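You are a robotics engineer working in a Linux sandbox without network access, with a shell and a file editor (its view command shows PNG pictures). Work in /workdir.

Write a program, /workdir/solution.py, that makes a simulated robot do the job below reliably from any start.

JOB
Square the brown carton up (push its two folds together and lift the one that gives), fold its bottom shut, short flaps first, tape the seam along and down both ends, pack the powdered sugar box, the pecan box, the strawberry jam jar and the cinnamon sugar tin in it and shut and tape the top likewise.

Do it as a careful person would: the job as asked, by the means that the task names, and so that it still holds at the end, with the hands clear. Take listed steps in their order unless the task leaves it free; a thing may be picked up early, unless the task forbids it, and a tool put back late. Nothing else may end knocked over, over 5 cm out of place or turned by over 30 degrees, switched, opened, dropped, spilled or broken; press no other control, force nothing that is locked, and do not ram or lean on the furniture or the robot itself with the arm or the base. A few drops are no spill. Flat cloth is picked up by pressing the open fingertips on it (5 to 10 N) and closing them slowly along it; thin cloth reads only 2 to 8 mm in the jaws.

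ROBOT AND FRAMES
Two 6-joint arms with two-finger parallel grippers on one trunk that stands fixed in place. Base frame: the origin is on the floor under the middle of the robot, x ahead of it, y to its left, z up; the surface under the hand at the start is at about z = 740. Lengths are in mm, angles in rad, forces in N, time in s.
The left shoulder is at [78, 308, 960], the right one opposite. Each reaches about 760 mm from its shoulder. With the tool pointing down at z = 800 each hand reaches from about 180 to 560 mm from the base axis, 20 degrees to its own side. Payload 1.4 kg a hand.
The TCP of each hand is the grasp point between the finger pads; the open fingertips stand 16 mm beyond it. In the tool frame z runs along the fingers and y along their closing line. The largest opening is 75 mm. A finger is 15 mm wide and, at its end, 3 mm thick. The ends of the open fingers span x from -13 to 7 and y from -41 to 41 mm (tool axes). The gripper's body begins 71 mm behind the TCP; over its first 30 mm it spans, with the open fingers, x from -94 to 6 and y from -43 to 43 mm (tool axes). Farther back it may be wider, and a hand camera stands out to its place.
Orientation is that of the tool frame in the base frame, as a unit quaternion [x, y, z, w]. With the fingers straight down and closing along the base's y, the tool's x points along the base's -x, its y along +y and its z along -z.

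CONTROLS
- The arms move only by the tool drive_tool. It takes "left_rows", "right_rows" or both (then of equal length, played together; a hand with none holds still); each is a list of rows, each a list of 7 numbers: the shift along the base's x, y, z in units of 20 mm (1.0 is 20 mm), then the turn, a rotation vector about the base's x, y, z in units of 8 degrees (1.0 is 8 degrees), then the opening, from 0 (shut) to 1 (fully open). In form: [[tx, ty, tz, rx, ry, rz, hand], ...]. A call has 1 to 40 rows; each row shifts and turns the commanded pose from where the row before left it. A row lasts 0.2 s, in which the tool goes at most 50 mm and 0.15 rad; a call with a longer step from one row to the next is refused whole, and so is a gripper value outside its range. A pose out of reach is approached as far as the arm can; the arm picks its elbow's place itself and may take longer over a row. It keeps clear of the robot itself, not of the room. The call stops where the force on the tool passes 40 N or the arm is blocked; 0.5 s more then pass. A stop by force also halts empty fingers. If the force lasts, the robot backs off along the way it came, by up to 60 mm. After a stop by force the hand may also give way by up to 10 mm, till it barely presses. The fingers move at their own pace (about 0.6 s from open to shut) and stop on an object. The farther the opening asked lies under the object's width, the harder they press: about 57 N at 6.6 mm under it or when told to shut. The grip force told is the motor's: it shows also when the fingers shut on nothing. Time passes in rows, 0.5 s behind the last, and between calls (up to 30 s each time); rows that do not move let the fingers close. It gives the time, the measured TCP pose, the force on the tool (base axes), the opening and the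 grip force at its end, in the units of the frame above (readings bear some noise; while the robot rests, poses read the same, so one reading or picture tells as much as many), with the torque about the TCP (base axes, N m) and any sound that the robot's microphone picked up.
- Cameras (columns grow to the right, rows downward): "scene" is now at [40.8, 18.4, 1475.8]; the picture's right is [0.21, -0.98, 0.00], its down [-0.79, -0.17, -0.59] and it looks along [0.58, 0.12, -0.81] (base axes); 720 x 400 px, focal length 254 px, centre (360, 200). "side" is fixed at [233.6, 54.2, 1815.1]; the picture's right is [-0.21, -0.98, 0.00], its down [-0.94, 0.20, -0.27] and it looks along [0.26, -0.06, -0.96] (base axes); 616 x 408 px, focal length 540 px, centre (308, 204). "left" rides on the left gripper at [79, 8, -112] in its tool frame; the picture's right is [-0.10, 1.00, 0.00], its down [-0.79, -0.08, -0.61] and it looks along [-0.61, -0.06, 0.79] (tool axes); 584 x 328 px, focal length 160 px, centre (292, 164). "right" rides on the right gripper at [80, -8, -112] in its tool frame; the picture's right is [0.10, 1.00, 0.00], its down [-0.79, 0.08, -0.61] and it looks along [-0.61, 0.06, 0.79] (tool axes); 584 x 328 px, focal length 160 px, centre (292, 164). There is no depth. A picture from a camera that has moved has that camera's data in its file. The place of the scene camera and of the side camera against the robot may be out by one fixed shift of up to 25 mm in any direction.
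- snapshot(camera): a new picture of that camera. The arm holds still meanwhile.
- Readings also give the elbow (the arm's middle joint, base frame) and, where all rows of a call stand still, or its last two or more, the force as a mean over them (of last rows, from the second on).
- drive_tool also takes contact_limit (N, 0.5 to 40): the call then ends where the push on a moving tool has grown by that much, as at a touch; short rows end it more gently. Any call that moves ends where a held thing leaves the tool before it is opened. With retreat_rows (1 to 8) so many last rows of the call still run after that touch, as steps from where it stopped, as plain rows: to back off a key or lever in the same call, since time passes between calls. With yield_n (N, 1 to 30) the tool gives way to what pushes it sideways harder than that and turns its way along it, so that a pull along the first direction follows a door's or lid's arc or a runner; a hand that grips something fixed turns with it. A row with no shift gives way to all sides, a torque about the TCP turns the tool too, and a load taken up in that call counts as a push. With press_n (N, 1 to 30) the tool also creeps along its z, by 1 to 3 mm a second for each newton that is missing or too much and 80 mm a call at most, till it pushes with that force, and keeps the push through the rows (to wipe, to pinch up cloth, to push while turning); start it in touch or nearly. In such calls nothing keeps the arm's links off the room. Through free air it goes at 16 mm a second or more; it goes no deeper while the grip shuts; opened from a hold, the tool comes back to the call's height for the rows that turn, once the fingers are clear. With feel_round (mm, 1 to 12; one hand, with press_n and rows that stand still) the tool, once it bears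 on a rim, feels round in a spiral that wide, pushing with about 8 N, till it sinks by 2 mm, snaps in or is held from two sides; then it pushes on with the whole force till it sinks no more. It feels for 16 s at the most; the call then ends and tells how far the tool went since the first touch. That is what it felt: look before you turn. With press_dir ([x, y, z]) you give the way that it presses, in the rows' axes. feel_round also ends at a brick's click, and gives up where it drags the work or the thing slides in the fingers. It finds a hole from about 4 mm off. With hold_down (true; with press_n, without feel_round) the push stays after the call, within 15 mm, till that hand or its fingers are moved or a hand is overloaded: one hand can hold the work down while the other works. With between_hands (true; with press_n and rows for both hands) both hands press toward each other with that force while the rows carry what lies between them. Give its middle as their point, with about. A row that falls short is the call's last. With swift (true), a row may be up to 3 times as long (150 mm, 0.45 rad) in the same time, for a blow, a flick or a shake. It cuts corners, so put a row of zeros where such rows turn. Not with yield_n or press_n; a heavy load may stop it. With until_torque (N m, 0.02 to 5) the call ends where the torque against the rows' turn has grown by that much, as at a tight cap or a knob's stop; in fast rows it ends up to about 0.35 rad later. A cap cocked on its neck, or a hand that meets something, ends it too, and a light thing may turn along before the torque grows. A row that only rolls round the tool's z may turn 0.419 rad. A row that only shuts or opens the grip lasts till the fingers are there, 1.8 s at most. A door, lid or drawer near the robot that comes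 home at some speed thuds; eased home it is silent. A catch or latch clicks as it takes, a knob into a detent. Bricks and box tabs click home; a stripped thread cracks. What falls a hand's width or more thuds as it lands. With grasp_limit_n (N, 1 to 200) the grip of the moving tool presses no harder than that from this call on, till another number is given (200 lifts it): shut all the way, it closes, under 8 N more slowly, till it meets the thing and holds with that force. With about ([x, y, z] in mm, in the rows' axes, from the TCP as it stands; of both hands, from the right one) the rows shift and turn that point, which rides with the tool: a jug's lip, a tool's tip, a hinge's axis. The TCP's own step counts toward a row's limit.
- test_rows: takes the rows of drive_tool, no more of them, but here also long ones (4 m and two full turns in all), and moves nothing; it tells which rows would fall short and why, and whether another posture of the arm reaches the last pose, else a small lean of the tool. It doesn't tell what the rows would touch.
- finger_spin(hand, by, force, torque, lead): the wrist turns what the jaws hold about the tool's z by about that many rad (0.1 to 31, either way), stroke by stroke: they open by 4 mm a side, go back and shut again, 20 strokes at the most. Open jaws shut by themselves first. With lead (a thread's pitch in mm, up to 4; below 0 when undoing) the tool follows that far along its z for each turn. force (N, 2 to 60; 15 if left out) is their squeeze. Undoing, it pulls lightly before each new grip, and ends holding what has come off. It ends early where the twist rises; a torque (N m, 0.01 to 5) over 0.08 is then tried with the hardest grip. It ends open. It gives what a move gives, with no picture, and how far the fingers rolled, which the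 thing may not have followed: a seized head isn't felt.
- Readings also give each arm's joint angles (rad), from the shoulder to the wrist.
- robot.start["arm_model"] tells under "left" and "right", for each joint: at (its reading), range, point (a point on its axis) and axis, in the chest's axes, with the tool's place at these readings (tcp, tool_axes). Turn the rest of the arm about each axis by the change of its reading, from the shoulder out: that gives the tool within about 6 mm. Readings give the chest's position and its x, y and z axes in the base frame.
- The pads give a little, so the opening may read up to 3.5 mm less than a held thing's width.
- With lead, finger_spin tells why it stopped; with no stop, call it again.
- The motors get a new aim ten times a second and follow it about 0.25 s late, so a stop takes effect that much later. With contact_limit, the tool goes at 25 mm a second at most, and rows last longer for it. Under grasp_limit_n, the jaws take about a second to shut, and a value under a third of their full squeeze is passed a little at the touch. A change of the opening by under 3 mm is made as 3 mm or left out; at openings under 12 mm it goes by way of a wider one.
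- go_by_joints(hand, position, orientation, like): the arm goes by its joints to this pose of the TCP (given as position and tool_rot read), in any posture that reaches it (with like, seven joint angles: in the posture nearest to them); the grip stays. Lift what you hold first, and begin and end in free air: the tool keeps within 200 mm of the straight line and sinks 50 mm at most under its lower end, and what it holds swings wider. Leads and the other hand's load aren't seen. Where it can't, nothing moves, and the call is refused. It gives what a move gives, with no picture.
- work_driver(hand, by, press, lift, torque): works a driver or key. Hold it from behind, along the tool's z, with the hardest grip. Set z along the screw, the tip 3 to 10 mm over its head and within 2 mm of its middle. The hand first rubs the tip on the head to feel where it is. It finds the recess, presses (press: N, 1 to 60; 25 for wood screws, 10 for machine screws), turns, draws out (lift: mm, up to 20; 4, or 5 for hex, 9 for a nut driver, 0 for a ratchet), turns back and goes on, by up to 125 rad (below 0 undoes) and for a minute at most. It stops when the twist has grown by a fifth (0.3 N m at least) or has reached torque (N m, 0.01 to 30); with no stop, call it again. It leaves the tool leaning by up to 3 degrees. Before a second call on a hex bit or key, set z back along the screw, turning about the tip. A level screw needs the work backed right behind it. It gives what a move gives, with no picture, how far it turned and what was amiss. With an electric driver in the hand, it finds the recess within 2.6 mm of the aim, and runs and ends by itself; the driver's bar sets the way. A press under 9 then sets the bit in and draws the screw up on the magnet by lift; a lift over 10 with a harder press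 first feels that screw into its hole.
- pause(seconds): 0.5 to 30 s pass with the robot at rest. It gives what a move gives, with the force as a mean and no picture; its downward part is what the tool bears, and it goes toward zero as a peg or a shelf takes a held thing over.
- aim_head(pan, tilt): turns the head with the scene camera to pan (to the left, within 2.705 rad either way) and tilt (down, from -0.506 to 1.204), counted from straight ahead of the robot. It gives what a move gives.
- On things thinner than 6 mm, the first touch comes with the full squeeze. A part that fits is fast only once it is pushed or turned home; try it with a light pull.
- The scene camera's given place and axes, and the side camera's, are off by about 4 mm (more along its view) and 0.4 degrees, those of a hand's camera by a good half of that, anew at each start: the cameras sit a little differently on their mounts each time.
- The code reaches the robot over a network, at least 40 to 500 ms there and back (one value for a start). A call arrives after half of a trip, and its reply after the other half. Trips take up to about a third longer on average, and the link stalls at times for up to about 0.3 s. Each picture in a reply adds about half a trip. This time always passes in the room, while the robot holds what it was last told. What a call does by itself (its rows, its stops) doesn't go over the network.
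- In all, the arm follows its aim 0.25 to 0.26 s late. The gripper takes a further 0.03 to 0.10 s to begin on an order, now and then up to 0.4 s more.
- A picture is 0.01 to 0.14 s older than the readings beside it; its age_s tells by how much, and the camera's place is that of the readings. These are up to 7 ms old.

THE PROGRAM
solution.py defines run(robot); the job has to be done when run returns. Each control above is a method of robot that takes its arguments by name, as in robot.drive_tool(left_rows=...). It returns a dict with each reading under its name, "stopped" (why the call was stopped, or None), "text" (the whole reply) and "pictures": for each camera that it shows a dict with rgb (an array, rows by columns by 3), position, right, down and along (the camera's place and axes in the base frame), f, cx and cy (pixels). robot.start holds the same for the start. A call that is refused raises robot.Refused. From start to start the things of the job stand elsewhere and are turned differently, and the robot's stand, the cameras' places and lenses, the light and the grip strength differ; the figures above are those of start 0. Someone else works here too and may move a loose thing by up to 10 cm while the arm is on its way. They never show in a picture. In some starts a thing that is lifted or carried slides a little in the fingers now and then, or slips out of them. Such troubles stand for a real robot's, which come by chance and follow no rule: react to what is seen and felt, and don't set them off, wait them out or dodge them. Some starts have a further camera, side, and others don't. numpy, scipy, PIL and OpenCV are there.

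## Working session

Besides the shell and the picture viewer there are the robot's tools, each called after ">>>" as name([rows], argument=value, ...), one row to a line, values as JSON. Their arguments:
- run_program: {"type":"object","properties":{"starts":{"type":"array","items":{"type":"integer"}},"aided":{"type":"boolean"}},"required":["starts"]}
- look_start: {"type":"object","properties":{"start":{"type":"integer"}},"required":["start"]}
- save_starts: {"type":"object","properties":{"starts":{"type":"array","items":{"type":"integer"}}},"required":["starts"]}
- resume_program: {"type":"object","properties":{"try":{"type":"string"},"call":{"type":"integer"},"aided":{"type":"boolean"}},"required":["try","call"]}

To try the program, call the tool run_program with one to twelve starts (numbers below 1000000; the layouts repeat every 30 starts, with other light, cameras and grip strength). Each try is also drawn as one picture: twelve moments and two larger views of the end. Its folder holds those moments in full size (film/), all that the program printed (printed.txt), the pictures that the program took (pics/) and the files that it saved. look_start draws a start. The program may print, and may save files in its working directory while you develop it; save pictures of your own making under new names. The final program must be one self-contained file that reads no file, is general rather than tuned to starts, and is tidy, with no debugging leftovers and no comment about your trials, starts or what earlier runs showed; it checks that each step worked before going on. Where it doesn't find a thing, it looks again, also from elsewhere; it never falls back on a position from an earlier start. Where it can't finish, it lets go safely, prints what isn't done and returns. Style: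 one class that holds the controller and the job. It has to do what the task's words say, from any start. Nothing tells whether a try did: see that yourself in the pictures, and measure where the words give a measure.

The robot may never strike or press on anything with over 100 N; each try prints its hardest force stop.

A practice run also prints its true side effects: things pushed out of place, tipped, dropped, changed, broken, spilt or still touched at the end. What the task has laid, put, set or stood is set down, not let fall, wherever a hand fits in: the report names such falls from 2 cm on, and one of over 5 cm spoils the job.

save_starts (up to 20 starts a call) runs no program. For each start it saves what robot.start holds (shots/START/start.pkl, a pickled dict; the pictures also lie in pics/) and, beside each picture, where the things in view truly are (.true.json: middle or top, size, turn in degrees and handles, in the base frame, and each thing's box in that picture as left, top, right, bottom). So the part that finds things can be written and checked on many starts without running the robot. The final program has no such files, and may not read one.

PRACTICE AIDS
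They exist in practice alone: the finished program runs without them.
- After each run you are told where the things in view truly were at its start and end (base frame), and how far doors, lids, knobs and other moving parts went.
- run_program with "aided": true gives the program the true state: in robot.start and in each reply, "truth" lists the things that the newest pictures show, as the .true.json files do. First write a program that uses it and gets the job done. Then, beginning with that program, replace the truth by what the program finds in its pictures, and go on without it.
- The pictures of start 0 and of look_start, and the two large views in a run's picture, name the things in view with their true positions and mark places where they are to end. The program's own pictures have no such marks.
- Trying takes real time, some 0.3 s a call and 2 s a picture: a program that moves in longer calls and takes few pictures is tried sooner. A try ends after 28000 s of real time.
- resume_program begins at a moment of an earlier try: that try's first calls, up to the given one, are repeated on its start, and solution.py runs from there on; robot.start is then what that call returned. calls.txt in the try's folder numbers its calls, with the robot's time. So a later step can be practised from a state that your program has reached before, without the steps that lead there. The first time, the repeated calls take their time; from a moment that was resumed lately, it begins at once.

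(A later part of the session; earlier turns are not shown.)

```bash
cd /workdir && wc -l src/*.py && cat src/a_head.py
```

```text
   245 src/a_head.py
   351 src/b_ctl.py
   250 src/c_see.py
   269 src/c_things.py
   307 src/d_open.py
   116 src/e_flaps.py
   180 src/f_tape.py
    82 src/g_flip.py
   146 src/h_pack.py
    86 src/z_main.py
  2032 total
"""Squares a flat carton, folds and tapes its bottom, packs four things, and shuts and tapes its top.

Lengths are in mm, angles in degrees and forces in N, all in the robot's base frame. In the
carton's own frame X runs along its length to the right, Y away from the robot and z up.
"""
import math
from functools import reduce
from itertools import product
from types import SimpleNamespace as Record

import cv2
import numpy as np
from scipy.linalg import block_diag
from scipy.ndimage import map_coordinates
from scipy.spatial.transform import Rotation


class Trouble(Exception):
    """A step has not gone as it should."""


def vec(*parts):
    return np.array(parts, float)


def unit(v):
    return np.asarray(v, float) / np.linalg.norm(v)


def sin(angle):
    return math.sin(math.radians(angle))


def cos(angle):
    return math.cos(math.radians(angle))


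def atan2(y, x):
    return math.degrees(math.atan2(y, x))


def wrap(angle, period=360):
    return (angle + period / 2) % period - period / 2


def rot_x(a):
    return np.array([[1, 0, 0], [0, cos(a), -sin(a)], [0, sin(a), cos(a)]])


def rot_y(a):
    return np.array([[cos(a), 0, sin(a)], [0, 1, 0], [-sin(a), 0, cos(a)]])


def rot_z(a):
    return np.array([[cos(a), -sin(a), 0], [sin(a), cos(a), 0], [0, 0, 1]])


def turn_of(rot):
    """The rotation vector of a matrix, in degrees."""
    return np.degrees(Rotation.from_matrix(rot).as_rotvec())


def turned(turn):
    """The matrix of a rotation vector in degrees."""
    return Rotation.from_rotvec(np.radians(turn)).as_matrix()


def frame(z, x):
    """Axes with the given z, and x as near to the given one as can be."""
    z = unit(z)
    x = unit(x - z * (x @ z))
    return np.column_stack([x, np.cross(z, x), z])


def tool(heading, tilt, camera):
    """Fingers down, the camera toward one heading, then the tips swung by tilt toward another."""
    return rot_z(heading) @ rot_y(-tilt) @ rot_z(camera - heading) @ np.diag([1., -1, -1])


def way(point=None, rot=None, at=(0, 0, 0), grip=None, force=None):
    """A waypoint: the tool's own point `at` comes to `point` and pushes there with `force`.

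    What is left out stays as it was.
    """
    return Record(point=point, rot=rot, at=vec(*at), grip=grip, force=force)


def changed(record, **changes):
    return Record(**{**vars(record), **changes})


def moved(w, shift=0, **changes):
    return changed(w, **{'point': w.point + shift, **changes})


def block(origin, rot, low, high):
    """A solid box as (middle, axes, half sizes)."""
    low, high = vec(*low), vec(*high)
    return origin + rot @ (low + high) / 2, rot, np.abs(high - low) / 2


def edge_points(middle, axes, half):
    """Points along the edges of a box."""
    grid = np.array(list(product(*(np.linspace(-h, h, math.ceil(h / 9) + 1) for h in half))))
    return middle + grid[(np.abs(grid) >= half - 1e-6).sum(1) >= 2] @ axes.T


def box_plates(middle, axes, half):
    """The faces of a box. A plate is its middle, two half sides, and whether it is round and whether printed."""
    sides = axes.T * half[:, None]
    return np.array([(middle + sign * sides[k], sides[k - 1], sides[k - 2], ZERO)
                     for k in range(3) for sign in (1, -1)])


def disc_plates(middle, radius, printed=False):
    """A level disc."""
    return np.array([(middle, (radius, 0, 0), (0, radius, 0), (1, printed, 0))], float)


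def can_plates(foot, radius, height):
    """The side and the top of an upright cylinder."""
    side = np.array([((radius * .99, 0, height / 2), (0, radius * .197, 0), (0, 0, height / 2), ZERO)])
    return np.vstack([disc_plates(foot + UP * height, radius),
                      *(placed(side, foot, rot_z(angle)) for angle in np.arange(0, 360, 22.5))])


def placed(plates, origin, axes):
    """Plates that are given in a frame with this origin and these axes."""
    result = plates.copy()
    result[:, :3] = plates[:, :3] @ axes.T
    result[:, 0] += origin
    return result


def shifted(plates, pivot, move):
    """Plates turned about a pivot and shifted; the move is a shift and a rotation vector."""
    rot = turned(move[3:])
    return placed(plates, pivot - rot @ pivot + move[:3], rot)


def tube_plates(middle, axes, shear, upper, lower, flat):
    """The carton's outer faces: four walls round the z of the axes, the flaps, and a flat one's slits."""
    x, y, z = axes.T
    slant, right, corner = x * cos(shear) + y * sin(shear), x * sin(shear) - y * cos(shear), CARD * sin(shear)
    walls = dict(left=(-100 * x, -right, slant, 70, 54.5), right=(100 * x, right, slant, 70, 54.5),
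                 near=(-70 * slant, -y, x, 100, 56.5), far=(70 * slant, y, x, 100, 56.5))
    plates = [(middle + place + out * CARD, side * (half + corner), z * high, ZERO)
              for place, out, side, half, high in walls.values()]
    for sign, flaps in ((1, upper), (-1, lower)):
        for name, (place, out, side, half, high) in walls.items():
            reach = (sign * z * cos(flaps[name]) - out * sin(flaps[name])) * (high + 14.5) / 2
            plates.append((middle + place + out * CARD + sign * z * high + reach, side * half, reach, ZERO))
        if flat:
            plates.append((middle - 100 * x + 70 * slant + y * (CARD + .3) + sign * z * 91, x * 2, z * 35, (0, 1, 0)))
    return np.array(plates)


def first_hit(plates, origin, rays):
    """How far along each ray the nearest plate lies, and which one it is."""
    sides = np.stack([plates[:, 1], plates[:, 2], np.cross(plates[:, 1], plates[:, 2])], 2)
    dual = np.linalg.inv(sides)
    start, run = dual @ (origin - plates[:, 0])[:, :, None], dual @ rays.T
    far = -start[:, 2] / (run[:, 2] + 1e-15)
    a, b = (np.abs(start[:, k] + far * run[:, k]) for k in (0, 1))
    inside = np.where(plates[:, 3, :1] > 0, np.hypot(a, b), np.maximum(a, b)) <= 1
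    far = np.where(inside & (far > 12), far, 1e6)
    return far.min(0), far.argmin(0)


UP, ZERO, LEVEL = vec(0, 0, 1), vec(0, 0, 0), np.eye(3)
TABLE = 740.
HANDS = ('left', 'right')

# The arms: joint ranges, joint stiffness (N m/rad), the tool's axes at the wrist, the fingertips.
LOW, HIGH = vec(-148, -88, 2, -88, -88, -118), vec(148, 118, 168, 88, 88, 118)
LOWEST_AIM = LOW + vec(1, 1, 16, .5, .5, .5)
STIFFNESS = vec(80, 80, 80, 10, 10, 10)
FARTHEST_LEAD = 100.
FLANGE = rot_y(90)
TIP = vec(-3, 0, 16)
OPEN = 75.

# The carton between its creases, its card, its flaps' creases above the table, its shear when flat.
LENGTH, WIDTH, FLAP, CARD = 204., 144., 71.5, 3.8
HINGE_INVERTED, HINGE_UPRIGHT = 178.5, 109.
FLAT = 2
SIDES = ('left', 'right', 'near', 'far')
STRAIGHT, SHUT = dict.fromkeys(SIDES, 0), dict.fromkeys(SIDES, 90)

# The tape gun as it lies, x along its handle toward the roller: its parts and the roller's middle.
GUN_PARTS = (((-153, -28, 16), (-20, -6, 42)), ((-21, -46, 0), (87, 62, 58)),
             ((87, -63, 0), (154, -22, 58)))
ROLLER = vec(143, -52, 29)

# Its red handle and core, and the tool's pose on the handle for taping and for just moving it.
GUN_RED = np.vstack([box_plates(*block(ZERO, LEVEL, (-153, -28, 14), (-27, -7, 44))),
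                     disc_plates(vec(33, 8, 54), 37.5)])
TAPING_HOLD = way(vec(-50, -17, 29), rot_y(-22) @ frame(-UP, vec(1, 0, 0)))
MOVING_HOLD = way(vec(-68, -17, 29), tool(0, 42, 180))

# Things by name: size, the radius of a round one's label, its tint, and the range of turns to search.
THINGS = {'powdered sugar box': ((50, 80, 36), 0, 'blue', 180), 'pecan box': ((48, 76, 32), 0, 'green', 180),
          'strawberry jam jar': ((50, 50, 44), 19, 'white', 0), 'cinnamon sugar tin': ((55, 55, 40), 22.5, 'red', 0),
          'tray': ((202, 202, 10), 0, 'white', 90), 'tape gun': ((307, 125, 58), 0, 'red', 180)}

# Blends of log red, green and blue in which things stand out from whatever is round them.
TINTS = dict(card=(-.4, -.4, -.2), blue=(-.6, 0, .6), green=(-.6, 1, -.4), red=(1, -1, 0), white=(-.5, -.2, .7),
             tape=(.7, 0, -.7))
BROWN, ANY_COLOUR = 'card tape', 'card tape red'

# The head's pan and tilt (rad) for the work, and for looking elsewhere.
GLANCES = ((-.25, .95), (.25, 1.1), (-.6, .8))

# Edges: how many directions are told apart, the slope of a faint one, and the grey level lost in grain.
DIRECTIONS, FAINT, DARK = 12, .012, 50

# How far off the scene camera's pose and the joints' zeros may be, and a hand besides that.
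SCENE_DOUBT, JOINT_DOUBT = (15, 15, 15, .4, .4, .4), (.8, .8, 1.2, 2, 2, 3.5)
HAND_DOUBT = vec(3, 3, 3, .9, .9, .9)


class Packer:
    """The controller of both arms, the cameras' measurements and the job."""

    def __init__(self, robot):
        self.robot = robot
        self.reply = robot.start
        self.arm = {}
        for hand, side in zip(HANDS, (1, -1)):
            arm = self.arm[hand] = Record(
                side=side, base=vec(*self.reply['chest position']) + vec(60, 300 * side, 0),
                grip=min(OPEN, self.reply[hand + '_grip_width']), at=ZERO, bias=ZERO, offset=np.zeros(6),
                weight=None, cargo=[], outline=[], trim=np.zeros(6))
            self.take_over(hand)
        self.scene_error = np.zeros(6)
        self.doubt = np.diag(np.square(SCENE_DOUBT + JOINT_DOUBT * 2))
        *self.things, self.tray, self.gun = (
            Record(name=name, size=vec(*size), disc=disc, tint=tint, period=period, foot=None, yaw=0,
                   held=None, done=False, grasp=None, relay=None) for name, (size, disc, tint, period) in THINGS.items())
        for thing, end in zip(self.things, (-1, 1, -1, 1)):
            thing.end = end
        self.gun.home = self.gun.rest = self.gun.hold = None
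        self.edge = self.carton = self.spot = None
        self.shapes, self.views, self.folded = {}, {}, []
        self.sealed = self.attempt = self.lost = self.veer = 0
```

```bash
cd /workdir && cat src/b_ctl.py
```

```text
    # ------------------------------------------------------------------ the arms' model

    def solve(self, hand, point, rot):
        """The joint angles for a TCP pose, and how many degrees they keep from their limits."""
        wrist = point - rot @ vec(44, 0, 166.3) - self.arm[hand].base
        yaw = atan2(wrist[1], wrist[0])
        local = rot_z(-yaw) @ rot @ FLANGE.T
        swing = math.degrees(math.asin(np.clip(local[1, 0], -1, 1)))
        pitch = wrap(atan2(-local[2, 0], local[0, 0]) - 60) + 60
        rest = rot_z(-swing) @ rot_y(-pitch) @ local
        out = math.hypot(wrist[0], wrist[1]) - 20 - 74 * cos(pitch)
        up = wrist[2] + 74 * sin(pitch)
        span, upper, fore = math.hypot(out, up), 264, 252.3
        bend = math.degrees(math.acos(np.clip(
            (span ** 2 - upper ** 2 - fore ** 2) / (2 * upper * fore), -1, 1)))
        shoulder = atan2(out, up) - atan2(fore * sin(bend), upper + fore * cos(bend))
        elbow = bend + 13.76
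        q = vec(yaw, shoulder, elbow, pitch + 90 - shoulder - elbow, swing,
                atan2(rest[2, 1], rest[1, 1]))
        stretch = bend - 10 - max(0, span - upper - fore)
        motors = q - self.arm[hand].offset
        return q, min((motors - LOW).min(), (HIGH - motors).min(), stretch / 2, 160 - elbow)

    def forward(self, hand, q):
        """The TCP pose for these joint angles, with each joint's place and axis."""
        place, rot, places, axes = self.arm[hand].base, LEVEL, [], []
        chain = ((rot_z, 2, 0, (20, 0, 0)), (rot_y, 1, 0, (0, 0, 264)),
                 (rot_y, 1, -90, (245, 0, 60)), (rot_y, 1, 0, (74, 0, 0)),
                 (rot_z, 2, 0, (0, 0, 0)), (rot_x, 0, 0, (166.3, 0, -44)))
        for angle, (about, axis, zero, link) in zip(q, chain):
            places.append(place)
            axes.append(rot[:, axis])
            rot = rot @ about(angle + zero)
            place = place + rot @ link
        return place, rot @ FLANGE, np.array(places), np.array(axes)

    def torques(self, hand, q, force, at):
        """The joint torques (N m) that push with a force at a point of the tool."""
        point, rot, places, axes = self.forward(hand, q)
        return np.cross(axes, point + rot @ at - places) @ force / 1000

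    def lag(self, hand, q, torque):
        """How far each joint trails its command for friction, and how far it sags."""
        point, rot, places, axes = self.forward(hand, q)
        middles = [*(places[1:4] + places[2:5]) / 2, point + rot @ vec(-40, 0, -115)]
        masses = (1.3, 1., .5, 1.)
        lever = np.zeros(6)
        for j in (1, 2, 3):
            arm = sum(m * (c - places[j]) for m, c in zip(masses[j - 1:], middles[j - 1:]))
            lever[j] = np.cross(arm, -UP) @ axes[j] / 1000
        friction = vec(.33, .77, .26, 1.23, 1, .89)
        friction += vec(0, .95, 1.45, 2.25, 0, 0) * np.abs(lever - torque / 9.8)
        return friction, vec(0, -.35 * lever[1], -.1, 0, 0, 0)

    # ------------------------------------------------------------------ moving

    def call(self, control, **arguments):
        reply = getattr(self.robot, control)(**arguments)
        if 'left_position' in reply:
            self.reply = reply
        return reply

    def reading(self, hand):
        """The TCP pose as the motors tell it."""
        return (vec(*self.reply[hand + '_position']),
                Rotation.from_quat(self.reply[hand + '_tool_rot']).as_matrix())

    def joints(self, hand):
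        """The joint angles, put right by what the cameras have shown."""
        q, side = np.degrees(self.reply[hand + '_joint angles']), self.arm[hand].side
        return vec(-side * q[0], q[1], q[3], q[4], side * (q[5] - 90), -side * q[6]) + self.arm[hand].offset

    def pose(self, hand):
        """The TCP pose as it truly is."""
        point, rot = self.forward(hand, self.joints(hand))[:2]
        return point + self.arm[hand].bias, rot

    def width(self, hand):
        return self.reply[hand + '_grip_width']

    def where(self, hand):
        """Where the hand's working point has got to."""
        point, rot = self.pose(hand)
        return point + rot @ self.arm[hand].at

    def aim(self, hand):
        """The waypoint that the hand was last sent to."""
        arm = self.arm[hand]
        point, rot = self.forward(hand, arm.q)[:2]
        return way(point + rot @ arm.at + arm.bias, rot, arm.at, arm.grip, arm.force)

    def take_over(self, hand):
        """Goes on from where the hand is, as the robot does after a stop."""
        arm = self.arm[hand]
        arm.q, arm.command, arm.force = self.joints(hand), self.reading(hand), ZERO
        arm.slack, arm.push, arm.trim = np.zeros(6), np.zeros(6), np.zeros(6)

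    def posture(self, hand, w):
        return self.solve(hand, w.point - w.rot @ w.at - self.arm[hand].bias, w.rot)

    def leg(self, hand, start, end, shares, by_joints):
        """Joint angles along a straight leg, or along one that is straight in the joints."""
        first, last = self.posture(hand, start)[0], self.posture(hand, end)[0]
        if by_joints:
            return [first + (last - first) * u for u in shares]
        origin = start.point + start.rot @ (end.at - start.at)
        turn = turn_of(end.rot @ start.rot.T)
        return [self.posture(hand, way(origin + (end.point - origin) * u,
                                       turned(turn * u) @ start.rot, end.at))[0] for u in shares]

    def go(self, pace=25, rows=1, rest=1, by_joints=False, squeeze=None, **ways):
        """Takes each named hand through its waypoints, in step; pace is in mm a row."""
        ways = {hand: w if isinstance(w, list) else [w] for hand, w in ways.items()}
        now = {hand: self.aim(hand) for hand in ways}
        plan = {hand: [] for hand in ways}
        for k in range(max(map(len, ways.values()))):
            goal, count = {}, rows
            for hand, stops in ways.items():
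                w, old = stops[min(k, len(stops) - 1)], now[hand]
                given = {key: value for key, value in vars(w).items() if value is not None}
                goal[hand] = new = Record(**{**vars(old), **given})
                if w.point is None:
                    new.at = old.at
                poses = [self.forward(hand, q)[:2] for q in
                         self.leg(hand, old, new, np.linspace(0, 1, 5), by_joints)]
                for (p0, r0), (p1, r1) in zip(poses, poses[1:]):
                    count = max(count, 4 * np.linalg.norm(p1 - p0) / pace,
                                4 * np.linalg.norm(turn_of(r1 @ r0.T)) / min(7, 2.5 + pace / 8))
                count = max(count, np.linalg.norm(new.force - old.force) / 2.5)
            count = math.ceil(count - 1e-3)
            shares = np.arange(1, count + 1) / count
            for hand, new in goal.items():
                old = now[hand]
                plan[hand] += [(q, new.grip, old.force + (new.force - old.force) * u, new.at)
                               for q, u in zip(self.leg(hand, old, new, shares, by_joints), shares)]
            now = goal
        self.play(plan, rest, squeeze)

    def row(self, hand, q, grip, force, at):
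        """One row toward these joint angles, leading them by friction, sag and the wanted push."""
        arm = self.arm[hand]
        torque = self.torques(hand, q, force, at)
        if arm.weight:
            torque = torque + self.torques(hand, q, UP * arm.weight[0], arm.weight[1])
        push = np.degrees(torque / STIFFNESS)
        if force.any():
            lead = self.forward(hand, q + 1.15 * push)[0] - self.forward(hand, q)[0]
            push = push * min(1, FARTHEST_LEAD / np.linalg.norm(lead))
        arm.slack = np.clip(arm.slack + (q - arm.q + .3 * (push - arm.push)) / .12, -1, 1)
        arm.trim = arm.trim * np.exp(-np.abs(q - arm.q) / 2)
        arm.q, arm.push, arm.grip, arm.force, arm.at = q, push, grip, force, at
        friction, sag = self.lag(hand, q, torque)
        wanted = q - arm.offset + arm.slack * friction + sag + arm.trim + push
        point, rot = self.forward(hand, np.clip(wanted, LOWEST_AIM, HIGH - .5))[:2]
        shift, turn = point - arm.command[0], turn_of(rot @ arm.command[1].T)
        share = min(1, 49 / (np.linalg.norm(shift) + 1e-9), 8.4 / (np.linalg.norm(turn) + 1e-9))
        arm.command = arm.command[0] + shift * share, turned(turn * share) @ arm.command[1]
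        return [*map(float, shift * share / 20), *map(float, turn * share / 8), float(grip / OPEN)]

    def play(self, plan, rest, squeeze):
        """Sends a plan in calls of 40 rows at most. A flap that slips off a finger is no stop."""
        plan = {hand: steps + steps[-1:] * rest for hand, steps in plan.items()}
        limit = {} if squeeze is None else {'grasp_limit_n': squeeze}
        total, sent, slips = len(next(iter(plan.values()))), 0, 0
        while sent < total:
            rows = {hand + '_rows': [self.row(hand, *step) for step in steps[sent:sent + 40]]
                    for hand, steps in plan.items()}
            stop = self.call('drive_tool', **rows, **limit)['stopped'] or ''
            lost = [hand for hand in HANDS if self.arm[hand].cargo and self.width(hand) < 12]
            if 'left the tool' in stop and slips < 3 and not lost:
                sent += int(stop.split('row')[1].split()[0].strip(':,')) - 1
                for hand in HANDS:
                    arm = self.arm[hand]
                    arm.command = self.reading(hand)
                    steps = plan.get(hand, [(arm.q, arm.grip, arm.force, arm.at)] * total)
                    plan[hand] = steps[:sent] + steps[sent:sent + 1] * 2 + steps[sent:]
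                total, slips = total + 2, slips + 1
            elif stop or 'out of reach' in self.reply['text']:
                for hand in HANDS if stop else plan:
                    self.take_over(hand)
                raise Trouble(stop.split('(the')[0] or 'a pose is out of reach')
            elif lost:
                raise Trouble(f'the {lost[0]} hand has lost what it held')
            else:
                sent += 40

    def settle(self, *hands):
        """Trims the command of hands in free air till they read what was asked."""
        for _ in range(3):
            plan = {}
            for hand in hands:
                arm = self.arm[hand]
                error = np.clip(arm.q, LOWEST_AIM + arm.offset + .5, HIGH + arm.offset - 1) - self.joints(hand)
                miss = np.linalg.norm(self.where(hand) - self.aim(hand).point)
                if miss > 2 or np.abs(error).max() > .7:
                    large, ahead = np.abs(error) > .15, error * arm.slack > .9 * np.abs(error)
                    arm.trim = np.where(large, np.where(ahead, np.clip(arm.trim + error, -4, 4), 0), arm.trim)
                    arm.slack = np.where(large, np.sign(error), arm.slack)
                    plan[hand] = [(arm.q, arm.grip, arm.force, arm.at)]
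            if not plan:
                return
            self.play(plan, 2, None)

    def step(self, hand, shift, pace=15, **changes):
        self.go(pace, **{hand: moved(self.aim(hand), shift, **changes)})

    # ------------------------------------------------------------------ keeping clear

    def shape(self, hand, grip):
        """The hand as boxes and as points on them, in the tool's axes."""
        half = round(grip / 6) * 3
        if (hand, half) not in self.shapes:
            rail, lens = 65 - half * .58, 8 * self.arm[hand].side
            parts = [((-94, -rail, -101), (6, rail, -71)), ((-77, -33, -200), (-11, 33, -101)),
                     ((-11, lens - 6, -140), (70, lens + 6, -118)),
                     ((70, lens - 14, -136), (103, lens + 14, -103))]
            points = [point for part in parts for point in edge_points(*block(ZERO, LEVEL, *part))]
            for side, back in product((1, -1), (0, 10, 20, 32, 45, 59, 73, 87)):
                wide, thick = 13 + .93 * max(0, back - 5), half + 3 + .2 * back
                points += [(x, side * thick, 16 - back) for x in np.linspace(-wide, 7, 3)]
                if back in (20, 45, 87):
                    parts.append(((-wide, side * half, 16 - back), (7, side * thick, 16 - back * .4)))
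            self.shapes[hand, half] = parts, np.array(points)
        return self.shapes[hand, half]

    def hand_blocks(self, hand, w=None, cargo=True):
        """A hand and its forearm as an obstacle, where it is or at a waypoint."""
        w = w or self.aim(hand)
        point = w.point - w.rot @ w.at
        blocks = [block(point, w.rot, *part) for part in self.shape(hand, w.grip or 0)[0]]
        places, axes = self.forward(hand, self.posture(hand, w)[0])[2:]
        for a, b in (places[2:4], places[3:5], (places[4] + axes[4] * 45, places[4] + axes[4] * 78)):
            blocks.append(block(a, frame(b - a, vec(.01, .02, 1)), (-42, -42, -20),
                                (42, 42, np.linalg.norm(b - a) + 20)))
        return blocks + [(point + w.rot @ middle, w.rot @ axes, half)
                         for middle, axes, half in self.arm[hand].cargo if cargo]

    def load(self, hand, blocks=(), weight=None):
        """Notes what the hand now carries: boxes of the room, and their weight with its point."""
        w, arm = self.aim(hand), self.arm[hand]
        point = w.point - w.rot @ w.at
        arm.cargo = [((middle - point) @ w.rot, w.rot.T @ axes, half) for middle, axes, half in blocks]
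        arm.outline = [edge_points(*part) for part in arm.cargo]
        arm.weight = weight and (weight[0], (weight[1] - point) @ w.rot)

    @staticmethod
    def thing_block(thing):
        return block(thing.foot, rot_z(thing.yaw), thing.size * vec(-.5, -.5, 0), thing.size * vec(.5, .5, 1))

    def room(self, carton=True, but=None):
        """What stands about, as boxes: table, leaflet, trunk, tray, things, tape gun and carton."""
        blocks = [block(ZERO, LEVEL, (self.edge, -900, 600), (1200, 900, TABLE)),
                  block(vec(self.edge + 400, 0, TABLE), rot_y(12), (0, -560, 0), (300, 200, 320)),
                  block(ZERO, LEVEL, (-200, -480, 925), (176, 480, 950))]
        blocks += [self.thing_block(thing) for thing in (self.tray, *self.things)
                   if thing is not but and not thing.held and not thing.done]
        if self.gun is not but and not self.gun.held:
            blocks += [block(self.gun.foot, rot_z(self.gun.yaw), *part) for part in GUN_PARTS]
        return blocks + (self.carton_blocks() if carton else [])

    @staticmethod
    def gaps(points, blocks):
        """Each point's distance from the nearest box, below 0 inside."""
        middles, axes, halves = map(np.array, zip(*blocks))
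        out = np.abs((points[None] - middles[:, None]) @ axes) - halves[:, None]
        return (np.linalg.norm(np.maximum(out, 0), axis=2) + np.minimum(out.max(2), 0)).min(0)

    def clearance(self, hand, q, grip, blocks, bare=0, cargo=True):
        """The least gap between arm and boxes, leaving out so many mm of the fingertips."""
        point, rot, places, axes = self.forward(hand, q)
        points = self.shape(hand, grip)[1]
        points = np.vstack([points[points[:, 2] <= 16 - bare], *self.arm[hand].outline * cargo])
        links = np.vstack([np.linspace(places[2], places[3], 7), places[4] + axes[4] * 62])
        gaps = self.gaps(np.vstack([point + self.arm[hand].bias + points @ rot.T, links]), blocks)
        return min(gaps[:-8].min(), (gaps[-8:] - (42, 40, 37, 33, 29, 25, 22, 36)).min())

    def rate(self, hand, ways, blocks=None, bare=25, floor=-1e9):
        """How well a hand can take these waypoints: the least of its reach and its clearance."""
        postures = [self.posture(hand, w) for w in ways]
        worth = min(1.5 * margin for _, margin in postures)
        for w, (q, _) in zip(ways, postures):
            if worth > floor and w.force is not None:
                led = q - self.arm[hand].offset + np.degrees(self.torques(hand, q, w.force, w.at) / STIFFNESS)
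                worth = min(worth, 3 * (led - LOW).min() + 6, 3 * (HIGH - led).min() + 6)
            if worth > floor and blocks:
                worth = min(worth, self.clearance(hand, q, w.grip or 0, blocks, bare, False))
        return worth

    def choose(self, hand, options, blocks=None, bare=25, enough=20):
        """The first option (name, waypoints) that rates well enough, else the best, with its rate."""
        best = (-1e9, None, None)
        for name, ways in options:
            worth = self.rate(hand, ways, blocks, bare, best[0])
            if worth > best[0]:
                best = (worth, name, ways)
                if worth >= enough:
                    break
        return best

    def travel(self, hand, goal, pace=40):
        """Goes to a waypoint in free air, round whatever is in the way."""
        self.arm[hand].bias = ZERO
        blocks = self.room() + self.hand_blocks(HANDS[hand == 'left'])
        start = self.aim(hand)
        goal = moved(goal, force=ZERO, grip=start.grip if goal.grip is None else goal.grip)
        first, last = self.posture(hand, start)[0], self.posture(hand, goal)[0]
        ends = [self.clearance(hand, q, goal.grip, blocks) for q in (first, last)]

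        def raised(q, by):
            """The arm drawn up and in at its shoulder and elbow."""
            return q + vec(0, -by, -.2 * by, .2 * by, 0, 0)

        middle, best = (first + last) / 2, (-1e9, None)
        routes = [[]] + [[raised(middle, by)] for by in (8, 16, 26)]
        for by in (6, 14, 24):
            routes += [[raised(first, by)], [raised(last, by)], [raised(first, by), raised(last, by)],
                       [raised(first, by), raised(middle, by + 10), raised(last, by)]]
        for route in routes:
            stops = [first, *route, last]
            path = np.vstack([np.linspace(a, b, 2 + int(np.abs(b - a).max() / 6))
                              for a, b in zip(stops, stops[1:])])
            points = np.array([self.forward(hand, q)[0] for q in path])
            worth = 0
            for q, point in zip(path, points):
                wanted = min(30, *(gap + .25 * np.linalg.norm(point - end) - 1
                                   for gap, end in zip(ends, points[[0, -1]])))
                worth = min(worth, self.clearance(hand, q, goal.grip, blocks) - wanted)
                if worth < best[0]:
                    break
            if worth > best[0]:
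                best = (worth, route)
            if worth >= 0:
                break
        vias = [way(*self.forward(hand, q)[:2], grip=goal.grip, force=ZERO) for q in best[1]]
        self.go(pace, by_joints=True, **{hand: vias + [goal]})

    def aside(self, hand):
        """A place for a hand out of the scene camera's view of the work."""
        side = self.arm[hand].side
        return way(vec(330, 440 * side, 990), tool(20 * side, 20, 180 + 20 * side))

    def park(self, *hands):
        for hand in hands:
            if np.linalg.norm(self.aim(hand).point - self.aside(hand).point) > 30:
                self.travel(hand, self.aside(hand))

    def let_go(self, **shifts):
        """Ends all pushing where these hands are, and draws them off by the given shifts."""
        here = {hand: changed(self.aim(hand), point=self.where(hand), force=ZERO) for hand in shifts}
        self.go(12, **{hand: [w, moved(w, shifts[hand] / 5), moved(w, shifts[hand])] for hand, w in here.items()})
```

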